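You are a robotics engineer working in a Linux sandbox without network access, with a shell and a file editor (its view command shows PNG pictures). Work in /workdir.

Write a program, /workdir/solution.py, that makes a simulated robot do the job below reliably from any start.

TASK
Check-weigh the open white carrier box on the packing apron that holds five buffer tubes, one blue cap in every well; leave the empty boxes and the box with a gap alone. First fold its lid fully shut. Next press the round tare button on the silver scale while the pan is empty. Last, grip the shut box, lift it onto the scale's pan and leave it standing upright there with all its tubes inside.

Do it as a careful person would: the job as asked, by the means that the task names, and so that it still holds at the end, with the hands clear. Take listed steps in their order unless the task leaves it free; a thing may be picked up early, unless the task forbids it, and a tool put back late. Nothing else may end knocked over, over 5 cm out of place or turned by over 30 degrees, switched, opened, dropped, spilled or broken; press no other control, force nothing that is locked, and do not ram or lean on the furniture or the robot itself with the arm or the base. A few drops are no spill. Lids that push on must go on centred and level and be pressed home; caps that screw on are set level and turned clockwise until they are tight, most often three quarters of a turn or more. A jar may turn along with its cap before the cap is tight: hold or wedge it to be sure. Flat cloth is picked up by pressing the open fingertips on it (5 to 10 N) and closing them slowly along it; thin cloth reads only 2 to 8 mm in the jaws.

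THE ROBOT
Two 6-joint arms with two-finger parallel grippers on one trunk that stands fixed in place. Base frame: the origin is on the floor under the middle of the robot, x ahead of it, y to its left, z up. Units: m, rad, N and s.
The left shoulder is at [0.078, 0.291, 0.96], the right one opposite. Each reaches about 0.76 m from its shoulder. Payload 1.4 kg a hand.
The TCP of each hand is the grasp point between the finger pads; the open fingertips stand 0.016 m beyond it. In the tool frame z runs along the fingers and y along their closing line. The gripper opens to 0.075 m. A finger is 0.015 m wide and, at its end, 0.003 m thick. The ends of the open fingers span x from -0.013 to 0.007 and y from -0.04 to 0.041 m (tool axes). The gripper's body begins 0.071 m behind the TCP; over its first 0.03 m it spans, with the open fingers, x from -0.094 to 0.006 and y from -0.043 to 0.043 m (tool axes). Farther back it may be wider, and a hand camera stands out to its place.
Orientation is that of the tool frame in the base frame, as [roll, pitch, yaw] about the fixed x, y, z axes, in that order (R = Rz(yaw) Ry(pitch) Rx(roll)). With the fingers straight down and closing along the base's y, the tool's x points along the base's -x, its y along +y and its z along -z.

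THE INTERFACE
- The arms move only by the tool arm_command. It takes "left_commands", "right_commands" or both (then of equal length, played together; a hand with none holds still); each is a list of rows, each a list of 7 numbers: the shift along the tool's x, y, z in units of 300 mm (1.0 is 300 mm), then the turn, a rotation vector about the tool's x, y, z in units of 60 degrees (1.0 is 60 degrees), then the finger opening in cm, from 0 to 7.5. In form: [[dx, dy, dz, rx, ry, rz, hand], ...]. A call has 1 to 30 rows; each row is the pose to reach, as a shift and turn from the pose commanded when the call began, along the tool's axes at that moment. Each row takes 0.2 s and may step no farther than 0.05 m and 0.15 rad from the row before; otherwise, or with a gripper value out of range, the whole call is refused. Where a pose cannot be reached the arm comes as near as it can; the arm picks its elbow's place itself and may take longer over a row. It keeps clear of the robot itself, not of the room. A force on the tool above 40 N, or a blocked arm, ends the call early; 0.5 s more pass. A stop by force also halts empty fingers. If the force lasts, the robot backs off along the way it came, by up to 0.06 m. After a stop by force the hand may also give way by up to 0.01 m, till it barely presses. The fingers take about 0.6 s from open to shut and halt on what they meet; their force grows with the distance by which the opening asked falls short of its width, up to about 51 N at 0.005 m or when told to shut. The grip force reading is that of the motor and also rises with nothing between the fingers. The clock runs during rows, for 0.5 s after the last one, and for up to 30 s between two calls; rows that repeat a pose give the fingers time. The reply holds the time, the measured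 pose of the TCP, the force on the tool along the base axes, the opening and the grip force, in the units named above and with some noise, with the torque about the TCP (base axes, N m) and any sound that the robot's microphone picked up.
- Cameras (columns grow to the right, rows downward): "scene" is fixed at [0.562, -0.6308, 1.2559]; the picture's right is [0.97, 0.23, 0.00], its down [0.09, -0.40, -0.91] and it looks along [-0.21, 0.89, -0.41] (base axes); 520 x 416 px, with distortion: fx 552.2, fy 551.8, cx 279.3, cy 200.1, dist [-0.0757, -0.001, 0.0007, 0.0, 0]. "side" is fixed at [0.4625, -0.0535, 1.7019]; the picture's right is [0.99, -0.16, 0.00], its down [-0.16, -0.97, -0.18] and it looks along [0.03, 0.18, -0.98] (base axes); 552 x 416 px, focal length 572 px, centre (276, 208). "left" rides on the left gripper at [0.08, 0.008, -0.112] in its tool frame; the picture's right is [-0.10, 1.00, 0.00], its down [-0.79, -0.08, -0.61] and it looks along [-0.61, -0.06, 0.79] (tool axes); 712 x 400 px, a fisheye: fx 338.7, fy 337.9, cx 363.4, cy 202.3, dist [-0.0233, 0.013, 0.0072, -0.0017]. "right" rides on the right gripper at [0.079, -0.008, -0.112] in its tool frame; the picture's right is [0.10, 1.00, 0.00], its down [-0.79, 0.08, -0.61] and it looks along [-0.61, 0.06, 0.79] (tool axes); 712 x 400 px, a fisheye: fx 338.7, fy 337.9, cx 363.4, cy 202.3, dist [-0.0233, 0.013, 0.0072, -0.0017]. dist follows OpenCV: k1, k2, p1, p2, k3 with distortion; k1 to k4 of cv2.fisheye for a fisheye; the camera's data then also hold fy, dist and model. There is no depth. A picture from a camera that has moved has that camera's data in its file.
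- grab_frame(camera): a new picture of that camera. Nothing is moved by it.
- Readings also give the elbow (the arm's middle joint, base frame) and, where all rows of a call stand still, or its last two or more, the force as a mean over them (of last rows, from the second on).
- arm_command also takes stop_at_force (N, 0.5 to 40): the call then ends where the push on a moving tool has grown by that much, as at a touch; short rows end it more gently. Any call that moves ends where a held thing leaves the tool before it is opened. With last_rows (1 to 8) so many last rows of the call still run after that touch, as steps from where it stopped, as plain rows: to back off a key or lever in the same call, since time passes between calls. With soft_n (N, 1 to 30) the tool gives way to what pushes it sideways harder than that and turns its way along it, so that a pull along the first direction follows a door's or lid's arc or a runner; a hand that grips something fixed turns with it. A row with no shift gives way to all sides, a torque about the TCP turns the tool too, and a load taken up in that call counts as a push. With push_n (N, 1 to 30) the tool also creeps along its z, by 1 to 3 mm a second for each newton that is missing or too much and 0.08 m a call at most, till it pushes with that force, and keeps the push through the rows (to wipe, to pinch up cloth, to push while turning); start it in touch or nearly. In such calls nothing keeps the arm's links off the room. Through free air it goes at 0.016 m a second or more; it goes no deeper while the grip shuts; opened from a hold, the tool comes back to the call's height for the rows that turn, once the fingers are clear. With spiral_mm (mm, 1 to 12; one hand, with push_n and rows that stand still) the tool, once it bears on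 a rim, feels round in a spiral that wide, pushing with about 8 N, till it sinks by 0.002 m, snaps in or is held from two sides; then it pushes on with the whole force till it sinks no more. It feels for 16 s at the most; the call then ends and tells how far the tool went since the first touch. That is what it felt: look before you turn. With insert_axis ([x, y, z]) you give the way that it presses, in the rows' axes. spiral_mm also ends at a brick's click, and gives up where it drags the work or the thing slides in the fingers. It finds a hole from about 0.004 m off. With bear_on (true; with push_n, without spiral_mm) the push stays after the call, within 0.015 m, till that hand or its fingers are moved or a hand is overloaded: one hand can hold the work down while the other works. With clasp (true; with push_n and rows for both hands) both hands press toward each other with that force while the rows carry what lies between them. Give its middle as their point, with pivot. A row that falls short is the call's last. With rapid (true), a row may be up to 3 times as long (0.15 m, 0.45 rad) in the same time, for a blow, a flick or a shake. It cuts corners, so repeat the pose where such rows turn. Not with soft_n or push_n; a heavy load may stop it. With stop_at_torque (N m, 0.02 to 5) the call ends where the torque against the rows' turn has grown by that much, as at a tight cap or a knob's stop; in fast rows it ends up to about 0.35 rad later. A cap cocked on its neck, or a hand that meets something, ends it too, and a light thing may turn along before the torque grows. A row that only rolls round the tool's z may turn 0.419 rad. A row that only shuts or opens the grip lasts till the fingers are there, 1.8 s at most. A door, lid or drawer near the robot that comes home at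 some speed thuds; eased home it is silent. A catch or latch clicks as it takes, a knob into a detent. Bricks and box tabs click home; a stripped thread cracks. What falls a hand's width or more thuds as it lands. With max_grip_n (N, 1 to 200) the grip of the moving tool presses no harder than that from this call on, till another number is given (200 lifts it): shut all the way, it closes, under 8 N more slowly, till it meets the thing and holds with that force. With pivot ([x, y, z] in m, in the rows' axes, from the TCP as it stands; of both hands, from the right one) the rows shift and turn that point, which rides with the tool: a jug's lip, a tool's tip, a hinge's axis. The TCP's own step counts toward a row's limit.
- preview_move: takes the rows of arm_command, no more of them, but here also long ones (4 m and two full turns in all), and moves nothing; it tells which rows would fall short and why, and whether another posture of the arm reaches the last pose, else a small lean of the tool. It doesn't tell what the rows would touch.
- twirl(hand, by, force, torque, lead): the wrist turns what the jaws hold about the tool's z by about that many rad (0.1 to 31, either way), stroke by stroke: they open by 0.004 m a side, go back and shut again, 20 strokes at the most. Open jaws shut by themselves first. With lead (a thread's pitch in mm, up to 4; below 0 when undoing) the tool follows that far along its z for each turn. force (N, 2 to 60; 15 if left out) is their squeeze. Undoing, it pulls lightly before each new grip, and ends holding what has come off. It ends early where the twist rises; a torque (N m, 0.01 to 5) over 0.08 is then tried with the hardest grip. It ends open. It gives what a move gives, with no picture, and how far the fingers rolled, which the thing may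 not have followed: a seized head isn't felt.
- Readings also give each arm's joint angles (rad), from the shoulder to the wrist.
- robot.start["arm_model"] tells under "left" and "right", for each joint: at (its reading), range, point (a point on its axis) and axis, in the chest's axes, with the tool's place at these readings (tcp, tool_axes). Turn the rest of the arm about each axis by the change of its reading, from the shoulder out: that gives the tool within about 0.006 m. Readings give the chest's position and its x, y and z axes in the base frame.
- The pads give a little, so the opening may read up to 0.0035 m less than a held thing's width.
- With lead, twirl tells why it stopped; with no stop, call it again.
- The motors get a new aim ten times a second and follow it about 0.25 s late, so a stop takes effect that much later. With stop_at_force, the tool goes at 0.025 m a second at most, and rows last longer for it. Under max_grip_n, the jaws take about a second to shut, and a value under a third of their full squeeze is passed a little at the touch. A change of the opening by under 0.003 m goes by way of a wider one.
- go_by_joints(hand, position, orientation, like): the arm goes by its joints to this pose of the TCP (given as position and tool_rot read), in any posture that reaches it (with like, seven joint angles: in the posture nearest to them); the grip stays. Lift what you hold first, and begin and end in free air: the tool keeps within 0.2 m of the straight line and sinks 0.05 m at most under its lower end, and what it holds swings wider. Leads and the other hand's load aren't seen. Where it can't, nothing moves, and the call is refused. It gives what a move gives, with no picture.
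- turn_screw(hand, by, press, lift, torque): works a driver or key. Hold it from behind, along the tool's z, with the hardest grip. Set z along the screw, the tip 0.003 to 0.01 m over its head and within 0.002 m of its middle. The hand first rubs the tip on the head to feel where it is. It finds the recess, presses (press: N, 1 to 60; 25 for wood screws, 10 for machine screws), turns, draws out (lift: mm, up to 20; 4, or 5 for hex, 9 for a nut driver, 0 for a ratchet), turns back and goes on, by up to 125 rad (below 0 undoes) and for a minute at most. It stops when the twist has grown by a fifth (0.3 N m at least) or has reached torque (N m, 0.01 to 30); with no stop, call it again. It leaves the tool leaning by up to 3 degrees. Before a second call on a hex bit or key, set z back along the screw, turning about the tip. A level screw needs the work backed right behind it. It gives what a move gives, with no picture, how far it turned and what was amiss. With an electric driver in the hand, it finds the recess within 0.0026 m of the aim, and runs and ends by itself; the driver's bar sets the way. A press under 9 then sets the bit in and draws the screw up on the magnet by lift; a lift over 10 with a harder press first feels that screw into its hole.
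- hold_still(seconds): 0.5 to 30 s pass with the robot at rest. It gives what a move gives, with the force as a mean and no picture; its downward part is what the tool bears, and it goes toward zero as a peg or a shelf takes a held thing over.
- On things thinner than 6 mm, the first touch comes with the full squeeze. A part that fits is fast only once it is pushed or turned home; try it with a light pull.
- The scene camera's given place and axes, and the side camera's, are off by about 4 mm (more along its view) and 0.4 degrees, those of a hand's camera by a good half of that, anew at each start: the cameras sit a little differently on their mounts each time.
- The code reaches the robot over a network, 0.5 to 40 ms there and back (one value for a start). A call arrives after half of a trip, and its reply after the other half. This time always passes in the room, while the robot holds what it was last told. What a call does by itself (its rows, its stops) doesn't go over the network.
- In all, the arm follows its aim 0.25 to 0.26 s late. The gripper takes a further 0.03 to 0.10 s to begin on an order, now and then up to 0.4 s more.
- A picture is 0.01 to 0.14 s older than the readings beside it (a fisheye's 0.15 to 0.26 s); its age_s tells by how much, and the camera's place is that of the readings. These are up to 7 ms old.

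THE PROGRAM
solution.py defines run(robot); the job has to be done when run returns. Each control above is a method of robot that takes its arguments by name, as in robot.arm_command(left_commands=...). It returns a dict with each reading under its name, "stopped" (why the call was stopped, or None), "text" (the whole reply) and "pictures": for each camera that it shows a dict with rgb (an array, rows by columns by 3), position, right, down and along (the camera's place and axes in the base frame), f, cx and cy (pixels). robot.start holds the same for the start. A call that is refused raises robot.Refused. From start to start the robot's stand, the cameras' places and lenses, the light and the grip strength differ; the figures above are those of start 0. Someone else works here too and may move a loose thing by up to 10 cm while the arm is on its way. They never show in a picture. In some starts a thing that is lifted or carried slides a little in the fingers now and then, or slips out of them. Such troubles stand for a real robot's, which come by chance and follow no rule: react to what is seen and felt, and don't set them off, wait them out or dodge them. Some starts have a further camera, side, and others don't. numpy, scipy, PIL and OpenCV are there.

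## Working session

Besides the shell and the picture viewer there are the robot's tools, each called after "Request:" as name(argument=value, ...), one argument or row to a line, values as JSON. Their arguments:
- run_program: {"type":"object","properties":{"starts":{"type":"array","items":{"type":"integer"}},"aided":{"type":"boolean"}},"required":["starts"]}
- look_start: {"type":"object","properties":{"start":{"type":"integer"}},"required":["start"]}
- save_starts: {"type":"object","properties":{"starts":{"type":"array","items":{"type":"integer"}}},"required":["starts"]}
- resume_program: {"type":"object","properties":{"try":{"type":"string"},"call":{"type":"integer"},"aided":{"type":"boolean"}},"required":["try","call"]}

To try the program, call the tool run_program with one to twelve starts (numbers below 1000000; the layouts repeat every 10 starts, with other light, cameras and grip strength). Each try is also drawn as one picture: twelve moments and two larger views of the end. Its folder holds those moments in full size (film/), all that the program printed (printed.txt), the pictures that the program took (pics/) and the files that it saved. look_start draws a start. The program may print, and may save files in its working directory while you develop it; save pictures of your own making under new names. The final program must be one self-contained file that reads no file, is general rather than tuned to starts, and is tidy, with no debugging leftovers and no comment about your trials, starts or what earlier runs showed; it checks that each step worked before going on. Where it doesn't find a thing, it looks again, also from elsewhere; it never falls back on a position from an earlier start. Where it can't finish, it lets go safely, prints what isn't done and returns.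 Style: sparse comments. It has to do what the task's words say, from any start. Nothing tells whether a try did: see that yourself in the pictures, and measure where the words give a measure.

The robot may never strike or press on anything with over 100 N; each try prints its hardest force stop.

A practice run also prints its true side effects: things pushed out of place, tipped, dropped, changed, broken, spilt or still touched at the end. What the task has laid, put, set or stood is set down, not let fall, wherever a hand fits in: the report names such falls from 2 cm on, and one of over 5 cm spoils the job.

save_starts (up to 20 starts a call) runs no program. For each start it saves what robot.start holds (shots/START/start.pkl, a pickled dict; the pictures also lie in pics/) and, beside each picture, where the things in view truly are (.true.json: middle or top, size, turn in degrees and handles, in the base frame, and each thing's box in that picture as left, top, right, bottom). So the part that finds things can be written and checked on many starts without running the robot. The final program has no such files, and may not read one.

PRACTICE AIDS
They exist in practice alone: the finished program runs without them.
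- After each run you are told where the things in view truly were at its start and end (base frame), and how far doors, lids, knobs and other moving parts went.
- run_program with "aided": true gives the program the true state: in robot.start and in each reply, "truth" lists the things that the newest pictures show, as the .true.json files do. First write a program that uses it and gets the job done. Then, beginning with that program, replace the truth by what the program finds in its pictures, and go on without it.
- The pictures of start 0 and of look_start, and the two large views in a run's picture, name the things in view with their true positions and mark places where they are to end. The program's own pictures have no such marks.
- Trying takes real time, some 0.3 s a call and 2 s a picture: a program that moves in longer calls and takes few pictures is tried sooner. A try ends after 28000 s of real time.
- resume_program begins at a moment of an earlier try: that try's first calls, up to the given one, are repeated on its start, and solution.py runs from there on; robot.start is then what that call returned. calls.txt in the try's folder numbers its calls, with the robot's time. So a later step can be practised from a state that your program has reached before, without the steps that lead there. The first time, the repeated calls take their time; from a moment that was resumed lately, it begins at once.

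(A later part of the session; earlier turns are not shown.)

```bash
cd /workdir && ls && wc -l src/* dev/* && cat dev/build.sh && cat src/a_geom.py src/b_box.py
```

```text
__pycache__
dev
pics
runs
shots
solution.py
src
start0
     136 src/a_geom.py
     232 src/b_box.py
      43 src/c_tips.py
      60 src/d_scale.py
     142 src/g_hand.py
     256 src/h_job.py
      26 dev/a3.py
       8 dev/a3b.py
       4 dev/build.sh
      10 dev/crop.py
      18 dev/e1.py
      19 dev/e2.py
      26 dev/e3.py
      22 dev/e4.py
      78 dev/e5.py
      41 dev/e6.py
      42 dev/e7.py
      42 dev/kin.py
      16 dev/lag.py
      21 dev/lag2.py
      53 dev/lib0.py
      38 dev/lib1.py
   11778 dev/m_scene_0.png
   12275 dev/m_scene_1.png
   11765 dev/m_side_0.png
   12492 dev/m_side_1.png
      11 dev/mont.py
      21 dev/ov.py
      11 dev/reach.py
      42 dev/rec.py
    3405 dev/s.png
      12 dev/sheet.py
      11 dev/show.py
      14 dev/summ.py
      11 dev/t1.py
      13 dev/t10.py
      22 dev/t2.py
       9 dev/t3.py
      22 dev/t4.py
      27 dev/t5.py
      32 dev/t6.py
      12 dev/t7.py
      13 dev/t8.py
       7 dev/t9.py
      12 dev/trace.py
      46 dev/v.py
    9010 dev/z.png
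      13 dev/zoom.py
   62419 total
#!/bin/sh
cd /workdir
if [ "$1" = final ]; then cat src/[a-h]_*.py | grep -v '#dev$' > solution.py; else cat src/[a-h]_*.py dev/rec.py > solution.py; fi
python -m py_compile solution.py
from functools import lru_cache

import cv2
import numpy as np
from scipy.ndimage import map_coordinates
from scipy.spatial.transform import Rotation

BENCH = 0.82
BOX_L, BOX_W, BOX_H = 0.080, 0.022, 0.051
CAP_PITCH, CAP_R, CAP_DEPTH = 0.015, 0.0063, 0.002
STRIPE_Z, STRIPE_L, STRIPE_W = -0.0232, 0.064, 0.003
SCALE_H, SCALE_L, SCALE_W, SCALE_CORNER = 0.018, 0.155, 0.140, 0.019
BUTTON, BUTTON_R = np.array([-0.058, -0.045, 0.003]), 0.009
DISPLAY, DISPLAY_HALF = np.array([-0.0585, 0.0, 0.0]), (0.012, 0.0295)
PAN = np.array([0.018, 0.0, 0.0])
UP = np.array([0.0, 0.0, 1.0])


def rot(v):
    return cv2.Rodrigues(np.asarray(v, float))[0]


def rotvec(R):
    return Rotation.from_matrix(R).as_rotvec()


def turn_z(deg):
    return rot([0, 0, np.radians(deg)])


def heading(v):
    return np.degrees(np.arctan2(v[1], v[0]))


def wrap(deg, period=360.0):
    return (deg + period / 2) % period - period / 2


def norm(v):
    return float(np.linalg.norm(v))


def tool_axes(yaw, tilt):
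    """Fingers down, swung by tilt toward the heading yaw, closing level."""
    return turn_z(yaw) @ rot([0, -np.radians(tilt), 0]) @ np.diag([-1.0, 1.0, -1.0])


class Pose:
    def __init__(self, p, R):
        self.p, self.R = np.array(p, float), np.array(R, float)

    def __call__(self, points):
        return np.asarray(points, float) @ self.R.T + self.p

    def __mul__(self, other):
        return Pose(self(other.p), self.R @ other.R)

    def inverse(self):
        return Pose(-self.R.T @ self.p, self.R.T)

    def nudged(self, x):
        return Pose(self.p + x[:3], rot(x[3:6]) @ self.R)

    def toward(self, other):
        return np.r_[other.p - self.p, rotvec(other.R @ self.R.T)]

    def moved(self, shift):
        return Pose(self.p + shift, self.R)

    @property
    def yaw(self):
        return heading(self.R[:, 0])

    @property
    def lean(self):
        return np.degrees(np.arccos(np.clip(self.R[2, 2], -1, 1)))


class View:
    """One picture with its camera."""

    def __init__(self, picture):
        self.data = picture
        self.eye = np.array(picture["position"], float)
        axes = np.array([picture[k] for k in ("right", "down", "along")], float)
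        self.axes = Rotation.from_matrix(axes).as_matrix()
        self.rgb = np.asarray(picture["rgb"], np.float32)
        self.logs = np.log(cv2.GaussianBlur(self.rgb, (0, 0), 0.7) + 25.0)
        self.gray = self.logs.mean(2)
        self.blue = self.logs[..., 2] - self.logs[..., :2].mean(2)
        self.free = np.ones(self.gray.shape, np.float32)

    def project(self, points):
        c = self.data
        X = (np.asarray(points, float) - self.eye) @ self.axes.T
        k = c.get("dist", np.zeros(5))
        if c.get("model") == "fisheye":
            r = np.maximum(np.hypot(X[..., 0], X[..., 1]), 1e-9)
            a = np.arctan2(r, X[..., 2])
            s = np.minimum(a, 1.3) ** 2
            g = a * (1 + s * (k[0] + s * (k[1] + s * (k[2] + s * k[3])))) / r
            x, y = X[..., 0] * g, X[..., 1] * g
        else:
            depth = np.maximum(X[..., 2], 1e-3)
            x, y = X[..., 0] / depth, X[..., 1] / depth
            s = np.minimum(x * x + y * y, 1.0)
            g = 1 + s * (k[0] + s * (k[1] + s * k[4]))
            x, y = (x * g + 2 * k[2] * x * y + k[3] * (s + 2 * x * x),
                    y * g + 2 * k[3] * x * y + k[2] * (s + 2 * y * y))
        return np.stack([c["cx"] + c["f"] * x, c["cy"] + c.get("fy", c["f"]) * y], -1)

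    @staticmethod
    def sample(image, uv, outside=np.nan):
        return map_coordinates(image, [uv[..., 1], uv[..., 0]], order=1, cval=outside)

    def at(self, image, points, outside=np.nan):
        return self.sample(image, self.project(points), outside)

    def plan(self, z, low, high, cell):
        """Pixel maps that show the level z from straight above; rows run along x."""
        x, y = np.meshgrid(np.arange(low[0], high[0], cell), np.arange(low[1], high[1], cell), indexing="ij")
        points = np.stack([x, y, np.full_like(x, z)], -1)
        return points, self.project(points).astype(np.float32)


def warp(image, uv):
    return cv2.remap(image, uv[..., 0], uv[..., 1], cv2.INTER_LINEAR, borderMode=cv2.BORDER_REPLICATE)


def blur(image, sigma):
    return cv2.GaussianBlur(image, (0, 0), sigma)


def shifted(image, d):
    M = np.float32([[1, 0, -d[1]], [0, 1, -d[0]]])
    return cv2.warpAffine(image, M, image.shape[::-1], borderMode=cv2.BORDER_REPLICATE)


def cap_rows(view, low, high, count=3):
    """Likeliest places of five blue caps in a row, as poses of the box's mouth."""
    cell = 0.002
    points, uv = view.plan(BENCH + BOX_H - CAP_DEPTH, low, high, cell)
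    seen = view.sample(view.free, uv, 0.0).astype(np.float32)
    blue, gray = warp(view.blue, uv), warp(view.gray, uv)
    blue = blur(blue - np.median(blue[seen > 0.5]) if seen.any() else blue, 1.2)
    red = warp(view.logs[..., 0] - view.logs[..., 1], uv)
    lavender = blue - 2 * np.maximum(-blur(red, 1.2) - 0.05, 0)
    gray = blur(gray, 0.8)
    best = np.full(blue.shape, -9.0, np.float32)
    best_yaw = np.zeros(blue.shape)
    for yaw in range(-90, 90, 5):
        along = turn_z(yaw)[:2, 0] / cell
        across = turn_z(yaw)[:2, 1] / cell
        for scale in (0.88, 1.0, 1.13):
            side = np.maximum(shifted(lavender, across * 0.014 * scale), shifted(lavender, -across * 0.014 * scale))
            walls = (shifted(gray, across * 0.008 * scale) + shifted(gray, -across * 0.008 * scale)) / 2
            cap = (np.minimum(lavender - np.maximum(side, 0), 0.15) + 0.1 * np.clip(gray - walls, -0.5, 0.5)) * seen
            caps = np.array([shifted(cap, along * k * CAP_PITCH * scale) for k in range(-2, 3)])
            beyond = sum(np.maximum(shifted(lavender, along * k * CAP_PITCH * scale), 0) for k in (-3.2, 3.2))
            score = (caps.min(0) + caps.mean(0)) / 2 - 0.3 * beyond
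            best_yaw[score > best] = yaw
            best = np.maximum(best, score)
    found = []
    for _ in range(count):
        i, j = np.unravel_index(best.argmax(), best.shape)
        found.append((float(best[i, j]), Pose(points[i, j] + CAP_DEPTH * UP, turn_z(best_yaw[i, j]))))
        cv2.circle(best, (int(j), int(i)), int(0.03 / cell), -9.0, -1)
    return found


class Outline:
    """Short pieces of a model's edges.

    A sign of +1 says that it is brighter toward `side`, 0 leaves that open. A piece shows if one of its faces does.
    """

    SAMPLES = np.linspace(-0.5, 0.5, 5)

    def __init__(self):
        self.pieces = []

    def line(self, name, a, b, side, sign=0, piece=0.009, faces=(UP, UP)):
        a, b = np.array(a, float), np.array(b, float)
        n = max(1, round(norm(b - a) / piece))
        for k in range(n):
            t = 0.06 + 0.88 * (k + 0.5 + 0.8 * self.SAMPLES) / n
            self.pieces.append((name, a + t[:, None] * (b - a), [side] * len(t), sign, faces))

    def arc(self, name, centre, radius, sign, pieces=6, start=0.0, sweep=2 * np.pi):
        for k in range(pieces):
            a = start + sweep * (k + 0.5 + 0.8 * self.SAMPLES) / pieces
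            out = np.stack([np.cos(a), np.sin(a), 0 * a], -1)
            self.pieces.append((name, centre + radius * out, out, sign, (UP, UP)))

    def done(self):
        self.names, self.points, self.sides, self.signs, self.faces = map(np.array, zip(*self.pieces))
        return self

    def facing(self, eyes):
        """Which pieces show to eyes at these places in the model's frame."""
        rays = np.asarray(eyes)[..., None, :] - self.points[:, 2]
        rays /= np.linalg.norm(rays, axis=-1, keepdims=True)
        return (rays[..., None, :] * self.faces).sum(-1).max(-1) > 0.05


class Fit:
    def __init__(self, pose, outline, support, weight):
        self.pose, self.outline, self.support, self.weight = pose, outline, support, weight

    def score(self, *names):
        """How well the picture bears out the named edges, 0 to 1; those out of sight count for little."""
        chosen = np.isin(self.outline.names, names) if names else np.ones(len(self.support), bool)
        return float(self.support[chosen].sum() / max(self.weight[chosen].sum(), 1))


class EdgeMap:
    """Tells quickly where a picture has an edge of a given direction within `spread` pixels."""

    BINS = 12

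    def __init__(self, view, spread):
        self.view = view
        gy, gx = np.gradient(blur(view.gray, 0.7))
        clear = cv2.erode(view.free, np.ones((3, 3), np.uint8))
        near = cv2.getStructuringElement(cv2.MORPH_ELLIPSE, (2 * spread + 1, 2 * spread + 1))
        self.maps = []
        for a in np.arange(self.BINS) * np.pi / self.BINS:
            across, along = abs(gy * np.cos(a) - gx * np.sin(a)), abs(gx * np.cos(a) + gy * np.sin(a))
            edge = np.clip((across - 2 * along - 0.004) / 0.025, 0, 1).astype(np.float32) * clear
            self.maps.append(np.maximum(blur(cv2.dilate(blur(edge, 0.8), near), 1.0), 0.3 * (1 - view.free)))
        self.maps = np.array(self.maps)
        self.busy = blur(np.clip((np.hypot(gx, gy) - 0.012) / 0.03, 0, 1).astype(np.float32), 2.0) * clear

    def along(self, outline, origins, R):
        uv = self.view.project(origins[:, None, None] + outline.points[:, [0, -1]] @ R.T)
        d, (u, v) = uv[:, :, 1] - uv[:, :, 0], np.moveaxis(uv.mean(2).round().astype(int), -1, 0)
        k = np.round(np.arctan2(d[..., 1], d[..., 0]) * self.BINS / np.pi).astype(int) % self.BINS
        rows, cols = self.busy.shape
        inside = (u >= 0) & (u < cols) & (v >= 0) & (v < rows)
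        facing = outline.facing((self.view.eye - origins) @ R)
        return (np.where(inside, self.maps[k, v % rows, u % cols], 0.2) * facing).sum(1) / np.maximum(facing.sum(1), 1)

    def clutter(self, points):
        return self.view.at(self.busy, points, 0.5).mean(-1)


def edge_profiles(view, outline, pose, reach, image=None):
    """Brightness slope across each piece of the outline, over offsets of up to `reach` pixels."""
    uv = view.project(pose(outline.points))
    tangent = np.gradient(uv, axis=1)
    normal = np.stack([-tangent[..., 1], tangent[..., 0]], -1)
    normal /= np.maximum(np.linalg.norm(normal, axis=-1, keepdims=True), 1e-9)
    toward = view.project(pose(outline.points + 1e-3 * outline.sides)) - uv
    normal *= np.where((normal * toward).sum(-1, keepdims=True) < 0, -1, 1)
    offsets = np.arange(-reach - 1, reach + 1.01, 0.5)
    where = uv[:, :, None] + normal[:, :, None] * offsets[:, None]
    values = view.sample(view.gray if image is None else image, where).mean(1)
    slope = np.nan_to_num(values[:, 4:] - values[:, :-4])
    free = view.sample(view.free, where, 0.0).min(1)[:, 2:-2] > 0.9
    facing = outline.facing(pose.inverse()(view.eye))
    slope *= free * facing[:, None]
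    signs = outline.signs[:, None]
    strength = np.where(signs == 0, np.abs(slope), np.maximum(slope * signs, 0))
    return uv, normal, offsets[2:-2], strength, facing * (0.3 + 0.7 * free[:, free.shape[1] // 2])


def fit_outline(view, outline, guess, shift_sd, turn_sd, reaches=(7, 5, 4, 3, 2, 2, 2), anchor=None, image=None):
    """Moves a model's pose till its edges lie on those of the picture. Gives the pose and each piece's support."""
    pose, anchor = guess, anchor or guess
    prior = 1 / np.r_[np.broadcast_to(shift_sd, 3), np.radians(np.broadcast_to(turn_sd, 3))]
    for reach in reaches:
        uv, normal, offsets, strength, weight = edge_profiles(view, outline, pose, reach, image)
        peak = (np.sqrt(strength) * np.exp(-0.5 * (offsets / reach) ** 2)).argmax(1)
        rows = np.arange(len(peak))
        for _ in range(3):
            peak = np.clip(peak, 1, len(offsets) - 2)
            peak = peak + np.array([strength[rows, peak + k] for k in (-1, 0, 1)]).argmax(0) - 1
        inside = (peak > 0) & (peak < len(offsets) - 1)
        peak = np.clip(peak, 1, len(offsets) - 2)
        a, b, c = (strength[rows, peak + k] for k in (-1, 0, 1))
        target = offsets[peak] + 0.25 * np.clip((c - a) / np.maximum(2 * b - a - c, 1e-6), -1, 1)
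        trust = np.clip((b - 0.012) / 0.06, 0, 1) * inside
        steps = np.diag([1e-4] * 3 + [1e-3] * 3)
        J = np.stack([((view.project(pose.nudged(s)(outline.points)) - uv) * normal).sum(-1).mean(1) / s.sum()
                      for s in steps], 1)
        away = anchor.toward(pose)
        x, scale = np.zeros(6), float(reach)
        for _ in range(6):
            w = trust / (1 + ((target - J @ x) / scale) ** 2) ** 2 / (0.3 * reach) ** 2
            x = np.linalg.solve(J.T @ (J * w[:, None]) + np.diag(prior ** 2), J.T @ (w * target) - prior ** 2 * away)
            scale = max(0.7 * scale, 0.4 * reach)
        pose = pose.nudged(x)
    miss = target - J @ x
    return Fit(pose, outline, trust * np.exp(-0.5 * (miss / 0.8) ** 2), weight)


@lru_cache(None)
def box_outline(lid):
    """Edges of the carton with its lid at this angle. Origin: middle of the mouth; y points toward the hinge."""
    a, b, h = BOX_L / 2, BOX_W / 2, BOX_H
    o = Outline()
    hinge = np.array([0, b, 0])
    swung = rot([-np.radians(lid), 0, 0])
    brim, outside = hinge + swung @ (0, -BOX_W, 0), swung @ UP
    for s in (-1, 1):
        end, flank = np.array([s, 0, 0]), np.array([0, s, 0])
        o.line("foot", (s * a, -b, -h), (s * a, b, -h), -UP, faces=(end, end))
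        o.line("foot", (-a, s * b, -h), (a, s * b, -h), -UP, faces=(flank, flank))
        for t in (-1, 1):
            o.line("post", (s * a, t * b, -h), (s * a, t * b, 0), (s, t, 0), faces=(end, (0, t, 0)))
        z, slanted = STRIPE_Z + s * STRIPE_W / 2, (0, -0.3, 0)
        o.line("stripe", (-STRIPE_L / 2, -b, z), (STRIPE_L / 2, -b, z), s * UP, 1, 0.016, (slanted, slanted))
        o.line("lid", hinge + a * end, brim + a * end, end, piece=0.006, faces=(outside, end))
        if lid >= 70:
            i, j = a - 0.0006, b - 0.0006
            o.line("rim", (s * i, -j, 0), (s * i, j, 0), end, 1, 0.006)
            o.line("rim", (-i, s * j, 0), (i, s * j, 0), flank, 1)
        elif lid > 5:
            o.line("rim", (s * a, -b, 0), (s * a, b / 2, 0), -UP, 1, 0.005, (end, end))
    o.line("lid", brim - (a, 0, 0), brim + (a, 0, 0), brim - hinge, faces=(outside, UP))
    if lid < 70:
        o.line("lid", (-a, b, 0), (a, b, 0), hinge, faces=(outside, (0, 1, 0)))
    else:
        for k in range(-2, 3):
            o.arc("cap", np.array([k * CAP_PITCH, 0, -CAP_DEPTH]), CAP_R, -1)
    return o.done()


def cap_blues(view, box):
    """How much bluer than the carton's end wall each of the five wells is."""
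    spots = np.array([[x, y, -CAP_DEPTH] for x in (-0.002, 0, 0.002) for y in (-0.002, 0, 0.002)])
    wells = [np.median(view.at(view.blue, box(spots + (k * CAP_PITCH, 0, 0)), 0.0)) for k in range(-2, 3)]
    end = np.sign(box.inverse()(view.eye)[0]) * BOX_L / 2
    wall = view.at(view.blue, box([[end, y, -0.006] for y in np.linspace(-0.006, 0.006, 5)]), 0.0)
    return np.array(wells) - np.median(wall)


def lid_gap(view, box):
    """The lid's angle in degrees, up to about 45, from the dark wedge under it at the near end."""
    angles, radii = np.meshgrid(np.arange(-30, 55, 0.5), np.linspace(0.012, 0.018, 7))
    end = np.full_like(radii, np.sign(box.inverse()(view.eye)[0]) * BOX_L / 2)
    points = box(np.stack([end, BOX_W / 2 - radii * np.cos(np.radians(angles)), radii * np.sin(np.radians(angles))], -1))
    gray, blue = view.at(view.gray, points), view.at(view.blue, points)
    wall = angles < -15
    inside = np.maximum((np.median(gray[wall]) - gray - 0.08) / 0.35, (blue - np.median(blue[wall]) - 0.15) / 0.1)
    return float(0.5 * np.clip(inside, 0, 1).mean(0).sum())


def search(view, outline, guess, reach, turns=(0,), step=0.003, count=4, turn_sd=4.0):
    """The best fit of an outline among upright places within reach of the guess."""
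    edges = EdgeMap(view, 3)
    span = np.arange(-round(reach / step), round(reach / step) + 1) * step
    grid = np.stack(np.meshgrid(span, span, 0.0), -1).reshape(-1, 3)
    sight = (guess.p - view.eye) / norm(guess.p - view.eye)
    side = np.cross(sight, UP) / norm(np.cross(sight, UP))
    across = np.array([side, np.cross(sight, side), sight])
    origins = guess.p + np.concatenate([(grid + (0, 0, d)) @ across for d in (-0.008, 0, 0.008)])
    trials = []
    for turn in turns:
        R = turn_z(turn) @ guess.R
        score = edges.along(outline, origins, R)
        for _ in range(count):
            best = origins[score.argmax()]
            trials.append((score.max(), Pose(best, R)))
            score[np.linalg.norm((origins - best) @ across[:2].T, axis=1) < 2 * step] = 0
    trials.sort(key=lambda t: -t[0])
    starts = [guess] + [pose for _, pose in trials[:count]]
    return max((fit_outline(view, outline, pose, 0.008, turn_sd) for pose in starts), key=Fit.score)
```

```bash
cd /workdir && cat src/c_tips.py src/d_scale.py src/g_hand.py
```

```text
def fingertip_in(view, near):
    """Where the dark, upward-pointing fingertip ends in a hand camera's picture, or None."""
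    fine, half = 4, 15
    rows, cols = np.mgrid[-half:half:1 / fine, -half:half:1 / fine]
    patch = view.sample(view.rgb.mean(2), np.stack([cols + near[0], rows + near[1]], -1))
    dark, ground = np.percentile(patch[-4 * fine:], 8), np.percentile(patch[:12 * fine], 30)
    if not ground - dark > 25:
        return None
    labels = cv2.connectedComponents((patch < (dark + ground) / 2).astype(np.uint8))[1]
    ys, xs = np.nonzero(labels == np.bincount(labels[-1][labels[-1] > 0]).argmax())
    depth = (ys - ys.min()) / fine
    neck = xs[(depth >= 2) & (depth < 5)]
    if ys.min() < 2 * fine or not neck.size or not 3 < np.ptp(neck) / fine < 13:
        return None
    return near + np.array([neck.mean(), ys.min()]) / fine - half


def mount_shift(view, tool, opening):
    """How far the camera sits from where it is said to, in tool axes, judged by the open fingertips."""
    tips = tool([[0.007, s * (opening / 2 + 0.0017), 0.016] for s in (-1, 1)])
    expected = view.project(tips)
    seen = [fingertip_in(view, uv) for uv in expected]
    if any(uv is None for uv in seen):
        return None
    J = np.stack([(view.project(tips - 1e-4 * axis) - expected).ravel() / 1e-4 for axis in tool.R.T], 1)
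    error = (np.array(seen) - expected).ravel()
    shift = np.linalg.lstsq(J, error, rcond=None)[0]
    return shift if norm(J @ shift - error) < 2.5 and norm(shift) < 0.009 else None


def mask_gripper(view, tool, opening):
    """Marks the part of a hand camera's picture that the gripper hides."""
    end = [(0.007, 0, 0.016), (0.007, 0.002, 0.016), (-0.005, 0, 0.016), (-0.005, 0.002, 0.016)]
    waist = [(0.007, 0, -0.011), (0.007, 0.007, -0.011), (-0.028, 0, -0.011)]
    root = [(0.007, 0.023, -0.043), (0.007, 0.025, -0.066), (0.007, 0, -0.07), (-0.06, 0, -0.06)]
    parts = [(np.array(part) + (0, opening / 2, 0)) * (1, s, 1) for s in (-1, 1) for part in (end + waist, waist + root)]
    parts.append([(0.007, y, z) for y in (-0.055, 0, 0.055) for z in (-0.061, -0.11)])
    hidden = np.zeros(view.gray.shape, np.uint8)
    for part in parts:
        cv2.fillConvexPoly(hidden, cv2.convexHull(view.project(tool(part)).round().astype(np.int32)), 1)
    view.free = 1 - cv2.dilate(hidden, np.ones((7, 7), np.uint8)).astype(np.float32)


@lru_cache(None)
def scale_outline():
    """Origin: middle of the scale's top; x points away from the display."""
    o = Outline()
    a, b, r = SCALE_L / 2 - 0.001, SCALE_W / 2 - 0.001, SCALE_CORNER
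    for s in (-1, 1):
        o.line("plate", (s * a, r - b, 0), (s * a, b - r, 0), (s, 0, 0), piece=0.016)
        o.line("plate", (r - a, s * b, 0), (a - r, s * b, 0), (0, s, 0), piece=0.016)
        for t in (-1, 1):
            start = np.arctan2(t, s) - np.pi / 4
            o.arc("plate", np.array([s * (a - r), t * (b - r), 0]), r, 0, 2, start, np.pi / 2)
    a, b = DISPLAY_HALF
    for s in (-1, 1):
        o.line("display", DISPLAY + (s * a, -b, 0), DISPLAY + (s * a, b, 0), (s, 0, 0))
        o.line("display", DISPLAY + (-a, s * b, 0), DISPLAY + (a, s * b, 0), (0, s, 0), piece=0.006)
    o.arc("button", BUTTON - 0.001 * UP, BUTTON_R, 1, 12)
    return o.done()


def dark_discs(view, low, high, count):
    """Likeliest places of the scale's dark button."""
    cell = 0.0015
    points, uv = view.plan(BENCH + SCALE_H + BUTTON[2], low, high, cell)
    gray = blur(warp(view.gray, uv), 1.0)
    seen = cv2.erode((view.sample(view.free, uv, 0.0) > 0.9).astype(np.uint8), np.ones((11, 11), np.uint8))

    def ring(radius):
        return np.array([shifted(gray, turn_z(a)[:2, 0] * radius / cell) for a in range(0, 360, 30)])

    contrast = np.sort(ring(1.4 * BUTTON_R), 0)[2] - np.sort(ring(0.65 * BUTTON_R), 0)[-2]
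    contrast = blur(contrast, 1.0) * seen
    found = []
    for _ in range(count):
        i, j = np.unravel_index(contrast.argmax(), contrast.shape)
        if contrast[i, j] > 0.03:
            found.append(points[i, j])
        cv2.circle(contrast, (int(j), int(i)), int(0.015 / cell), 0.0, -1)
    return found


def find_scale(view, low, high):
    """The best fit of the scale with its button in the given area, or None."""
    outline, edges = scale_outline(), EdgeMap(view, 3)
    blank = np.stack(np.meshgrid(np.linspace(-0.03, 0.045, 5), np.linspace(-0.05, 0.05, 6), 0.0), -1).reshape(-1, 3)
    guesses = []
    for button in dark_discs(view, low, high, 6):
        buttons = view.eye + (button - view.eye) * np.array([[0.88], [0.94], [1.0], [1.06], [1.13]])
        trials = []
        for yaw in range(-180, 180, 4):
            R = turn_z(yaw)
            origins = buttons - R @ BUTTON
            score = edges.along(outline, origins, R) - edges.clutter(origins[:, None] + blank @ R.T)
            trials.append((score.max(), Pose(origins[score.argmax()], R)))
        for _ in range(2):
            guesses.append(max(trials, key=lambda t: t[0]))
            trials = [t for t in trials if abs(wrap(t[1].yaw - guesses[-1][1].yaw)) > 15]
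    guesses.sort(key=lambda t: -t[0])
    return max((fit_outline(view, outline, pose, 0.015, 4.0) for _, pose in guesses[:4]), key=Fit.score, default=None)


class Chain:
    """The arm's kinematics, for telling beforehand what it can reach."""

    LIVE = [0, 1, 3, 4, 5, 6]

    def __init__(self, start, side):
        model = start["arm_model"][side]
        self.at, self.range, self.point, self.axis = (
            np.array(model[k], float)[self.LIVE] for k in ("at", "range", "point", "axis"))
        self.axis /= np.linalg.norm(self.axis, axis=1)[:, None]
        self.point += start["chest position"]
        axes = Rotation.from_matrix(np.array(model["tool_axes"]).T).as_matrix()
        self.tool = Pose(np.add(model["tcp"], start["chest position"]), axes)

    def forward(self, q):
        link, axes, points = Pose(np.zeros(3), np.eye(3)), [], []
        for axis, point, angle in zip(self.axis, self.point, q - self.at):
            axes.append(link.R @ axis)
            points.append(link(point))
            R = rot(axis * angle)
            link = link * Pose(point - R @ point, R)
        tool = link * self.tool
        return tool, np.vstack([np.cross(axes, tool.p - np.array(points)).T, np.transpose(axes)])

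    def solve(self, pose, margin=0.0):
        """Joint angles for a pose, or None if it is out of reach."""
        low, high = self.range[:, 0] + margin, self.range[:, 1] - margin
        low[2] += 2 * margin
        weights = np.array([1, 1, 1, 0.2, 0.2, 0.2])
        q = np.array([0.4, 0.8, 1.0, 1.0, 1.57, 0.2])
        for _ in range(40):
            tool, J = self.forward(q)
            error = weights * tool.toward(pose)
            if norm(error) < 2e-5:
                return q
            J = J * weights[:, None]
            step = np.linalg.solve(J.T @ J + 1e-5 * np.eye(6), J.T @ error)
            q = np.clip(q + step * min(1, 0.3 / np.abs(step).max()), low, high)
        return None


LAG_BACK = np.array([-0.004, -0.015, -0.008, -0.005, -0.006, -0.004])
LAG_FORTH = np.array([0.003, 0.010, 0.007, 0.007, 0.007, 0.004])
TIP = np.array([0.007, 0.0, 0.016])


class Setback(Exception):
    """A step didn't go as planned; it can be tried again after a fresh look."""


class Hand:
    """One arm. `slant` is the turn from the tool's read orientation to its true one, as level things show it."""

    def __init__(self, robot, side, readings):
        self.robot, self.side, self.readings = robot, side, readings
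        self.out = 1 if side == "left" else -1
        self.chain = Chain(robot.start, side)
        self.aim = self.read
        self.grip = self.opening
        self.slant = np.eye(3)
        self.shifts = []

    @property
    def read(self):
        angles = self.readings[self.side + "_tool_rot"]
        return Pose(self.readings[self.side + "_position"], Rotation.from_euler("xyz", angles).as_matrix())

    @property
    def pose(self):
        return Pose(self.read.p, self.slant @ self.read.R)

    @property
    def opening(self):
        return self.readings[self.side + "_opening"]

    def reaches(self, poses):
        return all(self.chain.solve(pose, 0.12) is not None for pose in poses)

    def send(self, aim, step=0.03, hold=0, **options):
        shift, turn = self.aim.R.T @ (aim.p - self.aim.p), rotvec(self.aim.R.T @ aim.R)
        n = int(np.clip(np.ceil(max(norm(shift) / step, norm(turn) / 0.11)), 1, 30 - hold))
        grip = float(np.clip(100 * self.grip, 0, 7.5))
        rows = [[*(shift * k / n / 0.3).tolist(), *(turn * k / n / np.radians(60)).tolist(), grip]
                for k in [*range(1, n + 1), *[n] * hold]]
        reply = self.robot.arm_command(**{self.side + "_commands": rows}, **options)
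        self.readings.update(reply)
        fell_short = any("out of reach" in key for key in reply)
        self.aim = self.read if reply["stopped"] or fell_short else aim
        if reply["stopped"]:
            raise Setback("the %s hand was stopped: %s" % (self.side, reply["stopped"]))
        return reply

    def go(self, goal, **options):
        """Moves to the goal, aiming each joint past it by the lag that its friction will leave."""
        goal = Pose(goal.p, self.slant.T @ goal.R)
        now, aimed, wanted = (self.chain.solve(pose) for pose in (self.read, self.aim, goal))
        if now is None or aimed is None or wanted is None:
            return self.send(goal, **options)
        way, lag = wanted - now, aimed - now
        moving = np.where(way > 0, np.maximum(lag, LAG_FORTH), np.minimum(lag, LAG_BACK))
        lag += (moving - lag) * np.clip(abs(way) / 0.006, 0, 1)
        lag = np.clip(lag, 2 * LAG_BACK, 2 * LAG_FORTH)
        return self.send(goal.nudged(self.chain.forward(wanted)[1] @ lag), **options)

    def settle(self, goal, within=0.002, tries=3):
        for _ in range(tries):
            if norm(goal.p - self.read.p) < within:
                break
            self.go(goal, step=0.008)

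    def push_down(self, depth):
        return self.send(self.aim.moved(-depth * UP), step=0.004)

    def rise(self, z, step=0.02):
        if self.read.p[2] < z - 0.003:
            self.send(self.aim.moved((z + 0.005 - self.aim.p[2]) * UP), step=step)

    def look(self):
        self.readings.update(self.robot.hold_still(seconds=0.5))
        view, tool = View(self.robot.grab_frame(camera=self.side)["pictures"][self.side]), self.read
        if self.opening > 0.07 and len(self.shifts) < 5:
            shift = mount_shift(view, tool, self.opening)
            if shift is not None:
                self.shifts.append(shift)
        if self.shifts:
            view.eye += tool.R @ np.median(self.shifts, 0)
        mask_gripper(view, tool, self.opening)
        view.eye = tool.p + self.slant @ (view.eye - tool.p)
        view.axes = view.axes @ self.slant.T
        return view

    def level_by(self, thing):
        """Takes the seen lean of a thing that stands level for the wrist's own. Gives the thing's pose without it."""
        R = turn_z(thing.yaw) @ thing.R.T
        self.slant = R @ self.slant
        return Pose(self.read.p + R @ (thing.p - self.read.p), turn_z(thing.yaw))


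def tip_at(point, R):
    return Pose(point - R @ TIP, R)
```

```bash
cd /workdir && cat src/h_job.py dev/rec.py
```

```text
CLEAR = BENCH + 0.13
OPEN_LID = 120
# Fingertip places (y, z) in the box's frame that bear on the lid's brim, with the lid's angle there.
SWING = [(0.036, 0.002, 120), (0.030, 0.006, 115), (0.024, 0.011, 100), (0.019, 0.014, 90), (0.014, 0.015, 80),
         (0.009, 0.015, 70), (0.005, 0.014, 50), (0.002, 0.010, 30)]
LOOKOUTS = [(0.40, 0.14, 20), (0.43, 0.03, 25), (0.42, 0.25, 20), (0.33, 0.14, 15), (0.49, 0.14, 30)]
GRIP_DEPTH = 0.018


def facing_away(box):
    """The box's pose turned, if need be, so that its x points away from the robot."""
    return Pose(box.p, turn_z(wrap(box.yaw, 180)))


class Job:
    def __init__(self, robot):
        readings = dict(robot.start)
        self.hands = self.left, self.right = Hand(robot, "left", readings), Hand(robot, "right", readings)
        self.box = self.scale = None
        self.lid = OPEN_LID

    def other(self, hand):
        return self.right if hand is self.left else self.left

    def choose(self, hands, options, poses_for):
        """The first hand and option, by the options' order, whose poses are all within reach."""
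        for option in options:
            for hand in hands:
                if hand.reaches(poses_for(hand, option)):
                    return hand, option
        raise Setback("it is out of reach")

    def park(self, hand):
        hand.rise(CLEAR)
        hand.grip = 0.075
        rest = Pose([0.31, 0.24 * hand.out, 1.03], tool_axes(0, 10))
        if norm(hand.read.p - rest.p) > 0.04:
            hand.go(rest)

    def lookouts(self, first):
        """Yields hands and their views of the apron, from one place after another."""
        for hand in (first, self.other(first)):
            hand.rise(CLEAR)
            self.park(self.other(hand))
            for x, y, tilt in LOOKOUTS:
                hand.grip = 0.075
                hand.go(Pose([x, y * hand.out, 1.02], tool_axes(-10 * hand.out, tilt)), hold=1)
                yield hand, hand.look()

    def find_open_box(self):
        for hand, view in self.lookouts(self.left):
            for _, guess in cap_rows(view, (0.38, -0.2), (0.76, 0.36)):
                fits = [search(view, box_outline(OPEN_LID), Pose(guess.p, turn_z(guess.yaw + turn)), 0.009) for turn in (0, 180)]
                fit = max(fits, key=Fit.score)
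                note('open?', _, [(f.score(), f.score('lid'), f.score('stripe')) for f in fits], cap_blues(view, fit.pose) * 100, fit.pose)  #dev
                if fit.score() > 0.55 and cap_blues(view, fit.pose).min() > 0.1:
                    self.box = hand.level_by(fit.pose)
                    return
        raise Setback("no open box with five caps is in sight")

    def see_box(self, hand, reach=0.012, turn_sd=4.0):
        view = hand.look()
        fit = search(view, box_outline(self.lid), self.box, reach, turn_sd=turn_sd)
        gap = lid_gap(view, fit.pose)
        note('box', self.lid, fit.score(), 'gap', gap, 'd', self.box.inverse()(fit.pose.p) * 1e3, np.degrees(rotvec(self.box.R.T @ fit.pose.R)), truth=True)  #dev
        if fit.score() < 0.35:
            raise Setback("the box is not where it was")
        return fit.pose, gap

    def fix_box(self, hand, reach=0.012):
        pose, gap = self.see_box(hand, reach)
        self.box = hand.level_by(pose)
        return gap

    def swing_axes(self, tilt):
        """Leans the fingers over the lid, so that they bear on its brim: a push near the hinge tips the box."""
        t = np.radians(tilt)
        swing = np.degrees(np.arcsin((0.577 * np.cos(t) - 0.19) / np.sin(t)))
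        away = facing_away(self.box)
        return tool_axes(away.yaw + swing * np.sign(away.R[:, 1] @ self.box.R[:, 1]), tilt)

    def swing_lid(self):
        def tip(x, y, z, tilt):
            return tip_at(self.box([0, y, z]) + x * facing_away(self.box).R[:, 0], self.swing_axes(tilt))

        hand, tilt = self.choose(self.hands, range(40, 61, 5),
                                 lambda hand, t: [tip(0.012, y, z, t) for y in (-0.01, 0.045) for z in (-0.01, 0.05)])
        note('swing', hand.side, tilt)  #dev
        self.park(self.other(hand))
        hand.grip = 0
        hand.go(tip(-0.04, 0.01, 0.06, tilt), hold=1)
        self.fix_box(hand, 0.03)
        hand.go(tip(-0.005, 0.045, 0.045, tilt))
        hand.go(tip(0.005, 0.047, 0.02, tilt))
        self.fix_box(hand)
        hand.go(tip(0.005, 0.044, 0.002, tilt), step=0.01)
        self.fix_box(hand)
        for y, z, self.lid in SWING:
            hand.go(tip(0.005, y, z, tilt), step=0.004)
            pose, gap = self.see_box(hand, 0.006)
            if pose.lean > 6:
                raise Setback("the box began to tip")
        hand.rise(self.box.p[2] + 0.045, 0.01)
        hand.go(tip(-0.045, 0, 0.03, tilt))
        self.lid = 5 * round(self.fix_box(hand) / 5)

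    def tuck_lid(self):
        def tip(x, z, tilt, turn=0):
            away = facing_away(self.box)
            return tip_at(self.box([0, -0.002, z]) + x * away.R[:, 0], tool_axes(away.yaw + turn, tilt))

        hand, tilt = self.choose(self.hands, range(30, 61, 5), lambda hand, t: [tip(0.015, z, t) for z in (-0.025, 0.04)])
        note('tuck', hand.side, tilt)  #dev
        hand.grip = 0
        hand.go(tip(-0.035, 0.03, tilt))
        self.fix_box(hand)
        hand.go(tip(0, 0.018, tilt), step=0.015)
        self.fix_box(hand)
        hand.go(tip(0, 0.012, tilt), step=0.008)
        hand.settle(tip(0, 0.012, tilt), 0.0015)
        for _ in range(9):
            reply = hand.push_down(0.004)
            note('push', self.box.inverse()(hand.pose(TIP)) * 1e3, (hand.aim.p - hand.read.p) * 1e3, reply.get('heard', ''))  #dev
            pose, gap = self.see_box(hand, 0.009)
            self.lid = 5 * round(gap / 5)
            if gap < 1.5:
                hand.push_down(0.003)
                break
        hand.rise(self.box.p[2] + 0.045, 0.008)
        hand.go(tip(-0.045, 0.03, max(tilt, 40), 15))
        self.lid = 5 * round(self.fix_box(hand, 0.02) / 5)

    def find_scale(self):
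        for hand, view in self.lookouts(self.right):
            fit = find_scale(view, (0.33, -0.38), (0.72, 0.2))
            note('scale?', fit and (fit.score(), fit.score('plate'), fit.score('display'), fit.score('button'), fit.pose))  #dev
            if fit and fit.score() > 0.55:
                self.scale = hand.level_by(fit.pose)
                return
        raise Setback("the scale is not in sight")

    def see_scale(self, hand, reach=0.012):
        fit = search(hand.look(), scale_outline(), self.scale, reach)
        note('scale', fit.score(), fit.score('plate'), fit.score('display'), fit.score('button'), 'd', (fit.pose(BUTTON) - self.scale(BUTTON)) * 1e3, np.degrees(rotvec(self.scale.R.T @ fit.pose.R)))  #dev
        if fit.score() < 0.4:
            raise Setback("the scale is not where it was")
        return fit.pose

    def tare(self):
        def tip(hand, z, tilt):
            return tip_at(self.scale(BUTTON + z * UP), tool_axes(-20 * hand.out, tilt))

        hand, tilt = self.choose((self.right, self.left), range(10, 51, 5),
                                 lambda hand, t: [tip(hand, z, t).moved((0.02, 0, 0)) for z in (-0.02, 0.07)])
        note('tare', hand.side, tilt)  #dev
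        self.park(self.other(hand))
        hand.grip = 0
        for z, reach in ((0.06, 0.024), (0.025, 0.012), (0.012, 0.009)):
            hand.go(tip(hand, z, tilt))
            self.scale = hand.level_by(self.see_scale(hand, reach))
        hand.go(tip(hand, 0.006, tilt), step=0.008)
        hand.settle(tip(hand, 0.006, tilt), 0.0015)
        clicked = False
        for _ in range(9):
            reply = hand.push_down(0.003)
            note('push', (self.scale.inverse()(hand.pose(TIP)) - BUTTON) * 1e3, (hand.aim.p - hand.read.p) * 1e3, reply.get('heard', ''))  #dev
            clicked = "click" in str(reply.get("heard"))
            if clicked:
                hand.push_down(0.002)
                break
        hand.rise(CLEAR)
        if not clicked:
            raise Setback("the tare button didn't click")

    def weigh(self):
        def grasp(x, z, tilt):
            away = facing_away(self.box)
            return Pose(away([x, 0, z]), tool_axes(away.yaw, tilt))

        def over_pan(hand, z, tilt, turn):
            return Pose(self.scale(PAN + (BOX_H - GRIP_DEPTH + z) * UP), tool_axes(wrap(self.scale.yaw, 180) - turn * hand.out, tilt))

        def poses_for(hand, option):
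            return ([grasp(0.01, z, option[0]) for z in (-GRIP_DEPTH, 0.03)]
                    + [over_pan(hand, z, *option).moved((0.008, -0.008 * hand.out, 0)) for z in (0, 0.03)])

        hand, (tilt, turn) = self.choose(self.hands, [(t, a) for t in range(35, 56, 4) for a in (55, 45, 35)], poses_for)
        note('weigh', hand.side, tilt, turn)  #dev
        self.park(self.other(hand))
        hand.rise(CLEAR)
        hand.grip = 0.075
        hand.go(over_pan(hand, 0.09, 25, turn).moved(-0.08 * turn_z(-turn * hand.out)[:, 0]))
        self.scale = hand.level_by(self.see_scale(hand, 0.03))
        hand.grip = 0.06
        hand.go(grasp(-0.06, 0.07, tilt))
        for x, z, reach in ((-0.05, 0.03, 0.03), (-0.02, 0.0, 0.012), (0, -GRIP_DEPTH, 0.009)):
            hand.go(grasp(x, z, tilt), step=0.015)
            self.fix_box(hand, reach)
        hand.settle(grasp(0, -GRIP_DEPTH, tilt), 0.0015)
        hand.grip = 0.034
        hand.send(hand.aim, hold=1)
        hand.grip = 0
        hand.send(hand.aim, hold=6, max_grip_n=14)
        note('gripped', hand.opening, hand.readings[hand.side + '_finger_force'])  #dev
        self.fix_box(hand)
        held = hand.pose.inverse() * self.box
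        start = hand.pose.moved(0.038 * UP)
        hand.go(start, step=0.01)
        goal = over_pan(hand, 0.02, tilt, turn)
        way = start.toward(goal)
        for share in (0, 0.33, 0.66, 1):
            if share:
                hand.go(start.nudged(share * way), step=0.015)
            self.box = hand.pose * held
            held = hand.pose.inverse() * self.see_box(hand, 0.009)[0]
            note('carry', share, hand.opening * 1e3, held.p * 1e3)  #dev
            if share > 0.5:
                self.scale = hand.level_by(self.see_scale(hand, 0.02))
        for z in (0.012, 0.005, 0, -0.003):
            target = Pose(self.scale(PAN + (BOX_H + z) * UP), turn_z((hand.pose * held).yaw))
            hand.go(target * held.inverse(), step=0.005)
            note('down', (hand.pose * held).p * 1e3 - target.p * 1e3, (hand.aim.p - hand.read.p) * 1e3)  #dev
            if z > 0.01:
                self.scale = hand.level_by(self.see_scale(hand))
            else: hand.look(); note(truth=True)  #dev
        self.box = target.moved(0.003 * UP)
        hand.grip = 0.034
        hand.send(hand.aim, hold=2)
        hand.grip = 0.06
        hand.go(grasp(-0.015, 0.0, tilt), step=0.01)
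        hand.go(grasp(-0.05, 0.04, tilt), step=0.015)
        self.fix_box(hand)
        hand.go(grasp(-0.08, 0.07, 25))
        self.fix_box(hand, 0.02)
        self.see_scale(hand, 0.02)
        self.park(hand)


def run(robot):
    job = Job(robot)
    try:
        for hand in job.hands:
            hand.rise(1.0)
        job.find_open_box()
        job.swing_lid()
        for _ in range(3):
            job.tuck_lid()
            if not job.lid:
                break
        job.find_scale()
        job.tare()
        job.weigh()
    except Setback as why:
        print("Not done:", why)


import pickle, traceback
class Rec:
    """dev only: records all calls"""
    def __init__(s, robot):
        s.r, s.start, s.log, s.Refused = robot, robot.start, [('start', {}, robot.start)], robot.Refused
        s.notes = []; s.b0 = None
    def __getattr__(s, n):
        f = getattr(s.r, n)
        def g(**kw):
            r = f(**kw); s.log.append((n, kw, r)); return r
        return g
    def truth(s):
        T = s.log[-1][2].get('truth') or []
        tubes = [np.array(x['centre']) for x in T if x['name'] == 'packed small tube']
        boxes = [x for x in T if x['name'] == 'carrier box']
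        if not boxes: return ''
        ref = s.b0 if s.b0 is not None else (.5, .1, .845)
        b = min(boxes, key=lambda x: norm(np.subtract(x['centre'], ref))); s.b0 = b['centre']
        lids = [x for x in T if x['name'] == 'box lid' and norm(np.subtract(x['centre'], b['centre'])) < .06]
        return f"| lid {lids[0]['now'] if lids else '?'} {np.round(np.array(b['centre']) * 1e3).astype(int)} {b['yaw']:.0f} {b['tilt']}"
    def save(s):
        for _, _, r in s.log:
            for p in r.get('pictures', {}).values():
                if not isinstance(p['rgb'], bytes): p['rgb'] = cv2.imencode('.png', np.asarray(p['rgb']))[1].tobytes()
        pickle.dump(s.log, open('log.pkl', 'wb')); open('notes.txt', 'w').write('\n'.join(s.notes) + '\n')
np.set_printoptions(precision=1, suppress=True, linewidth=170)
def fmt(x):
    if isinstance(x, Pose): return f'{np.round(x.p * 1e3).astype(int)}{np.round(np.degrees(rotvec(x.R))).astype(int)}'
    if isinstance(x, float): return f'{x:.2f}' if abs(x) < 1 else f'{x:.1f}'
    if isinstance(x, (list, tuple)): return '(' + ' '.join(map(fmt, x)) + ')'
    return str(x)
def note(*a, truth=False):
    REC.notes.append('%3d ' % (len(REC.log) - 1) + ' '.join(map(fmt, a)) + ' ' + (REC.truth() if truth else ''))
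_run = run
def run(robot):
    global REC
    REC = Rec(robot)
    try: _run(REC)
    except Exception: note(traceback.format_exc()); raise
    finally: REC.save()
```

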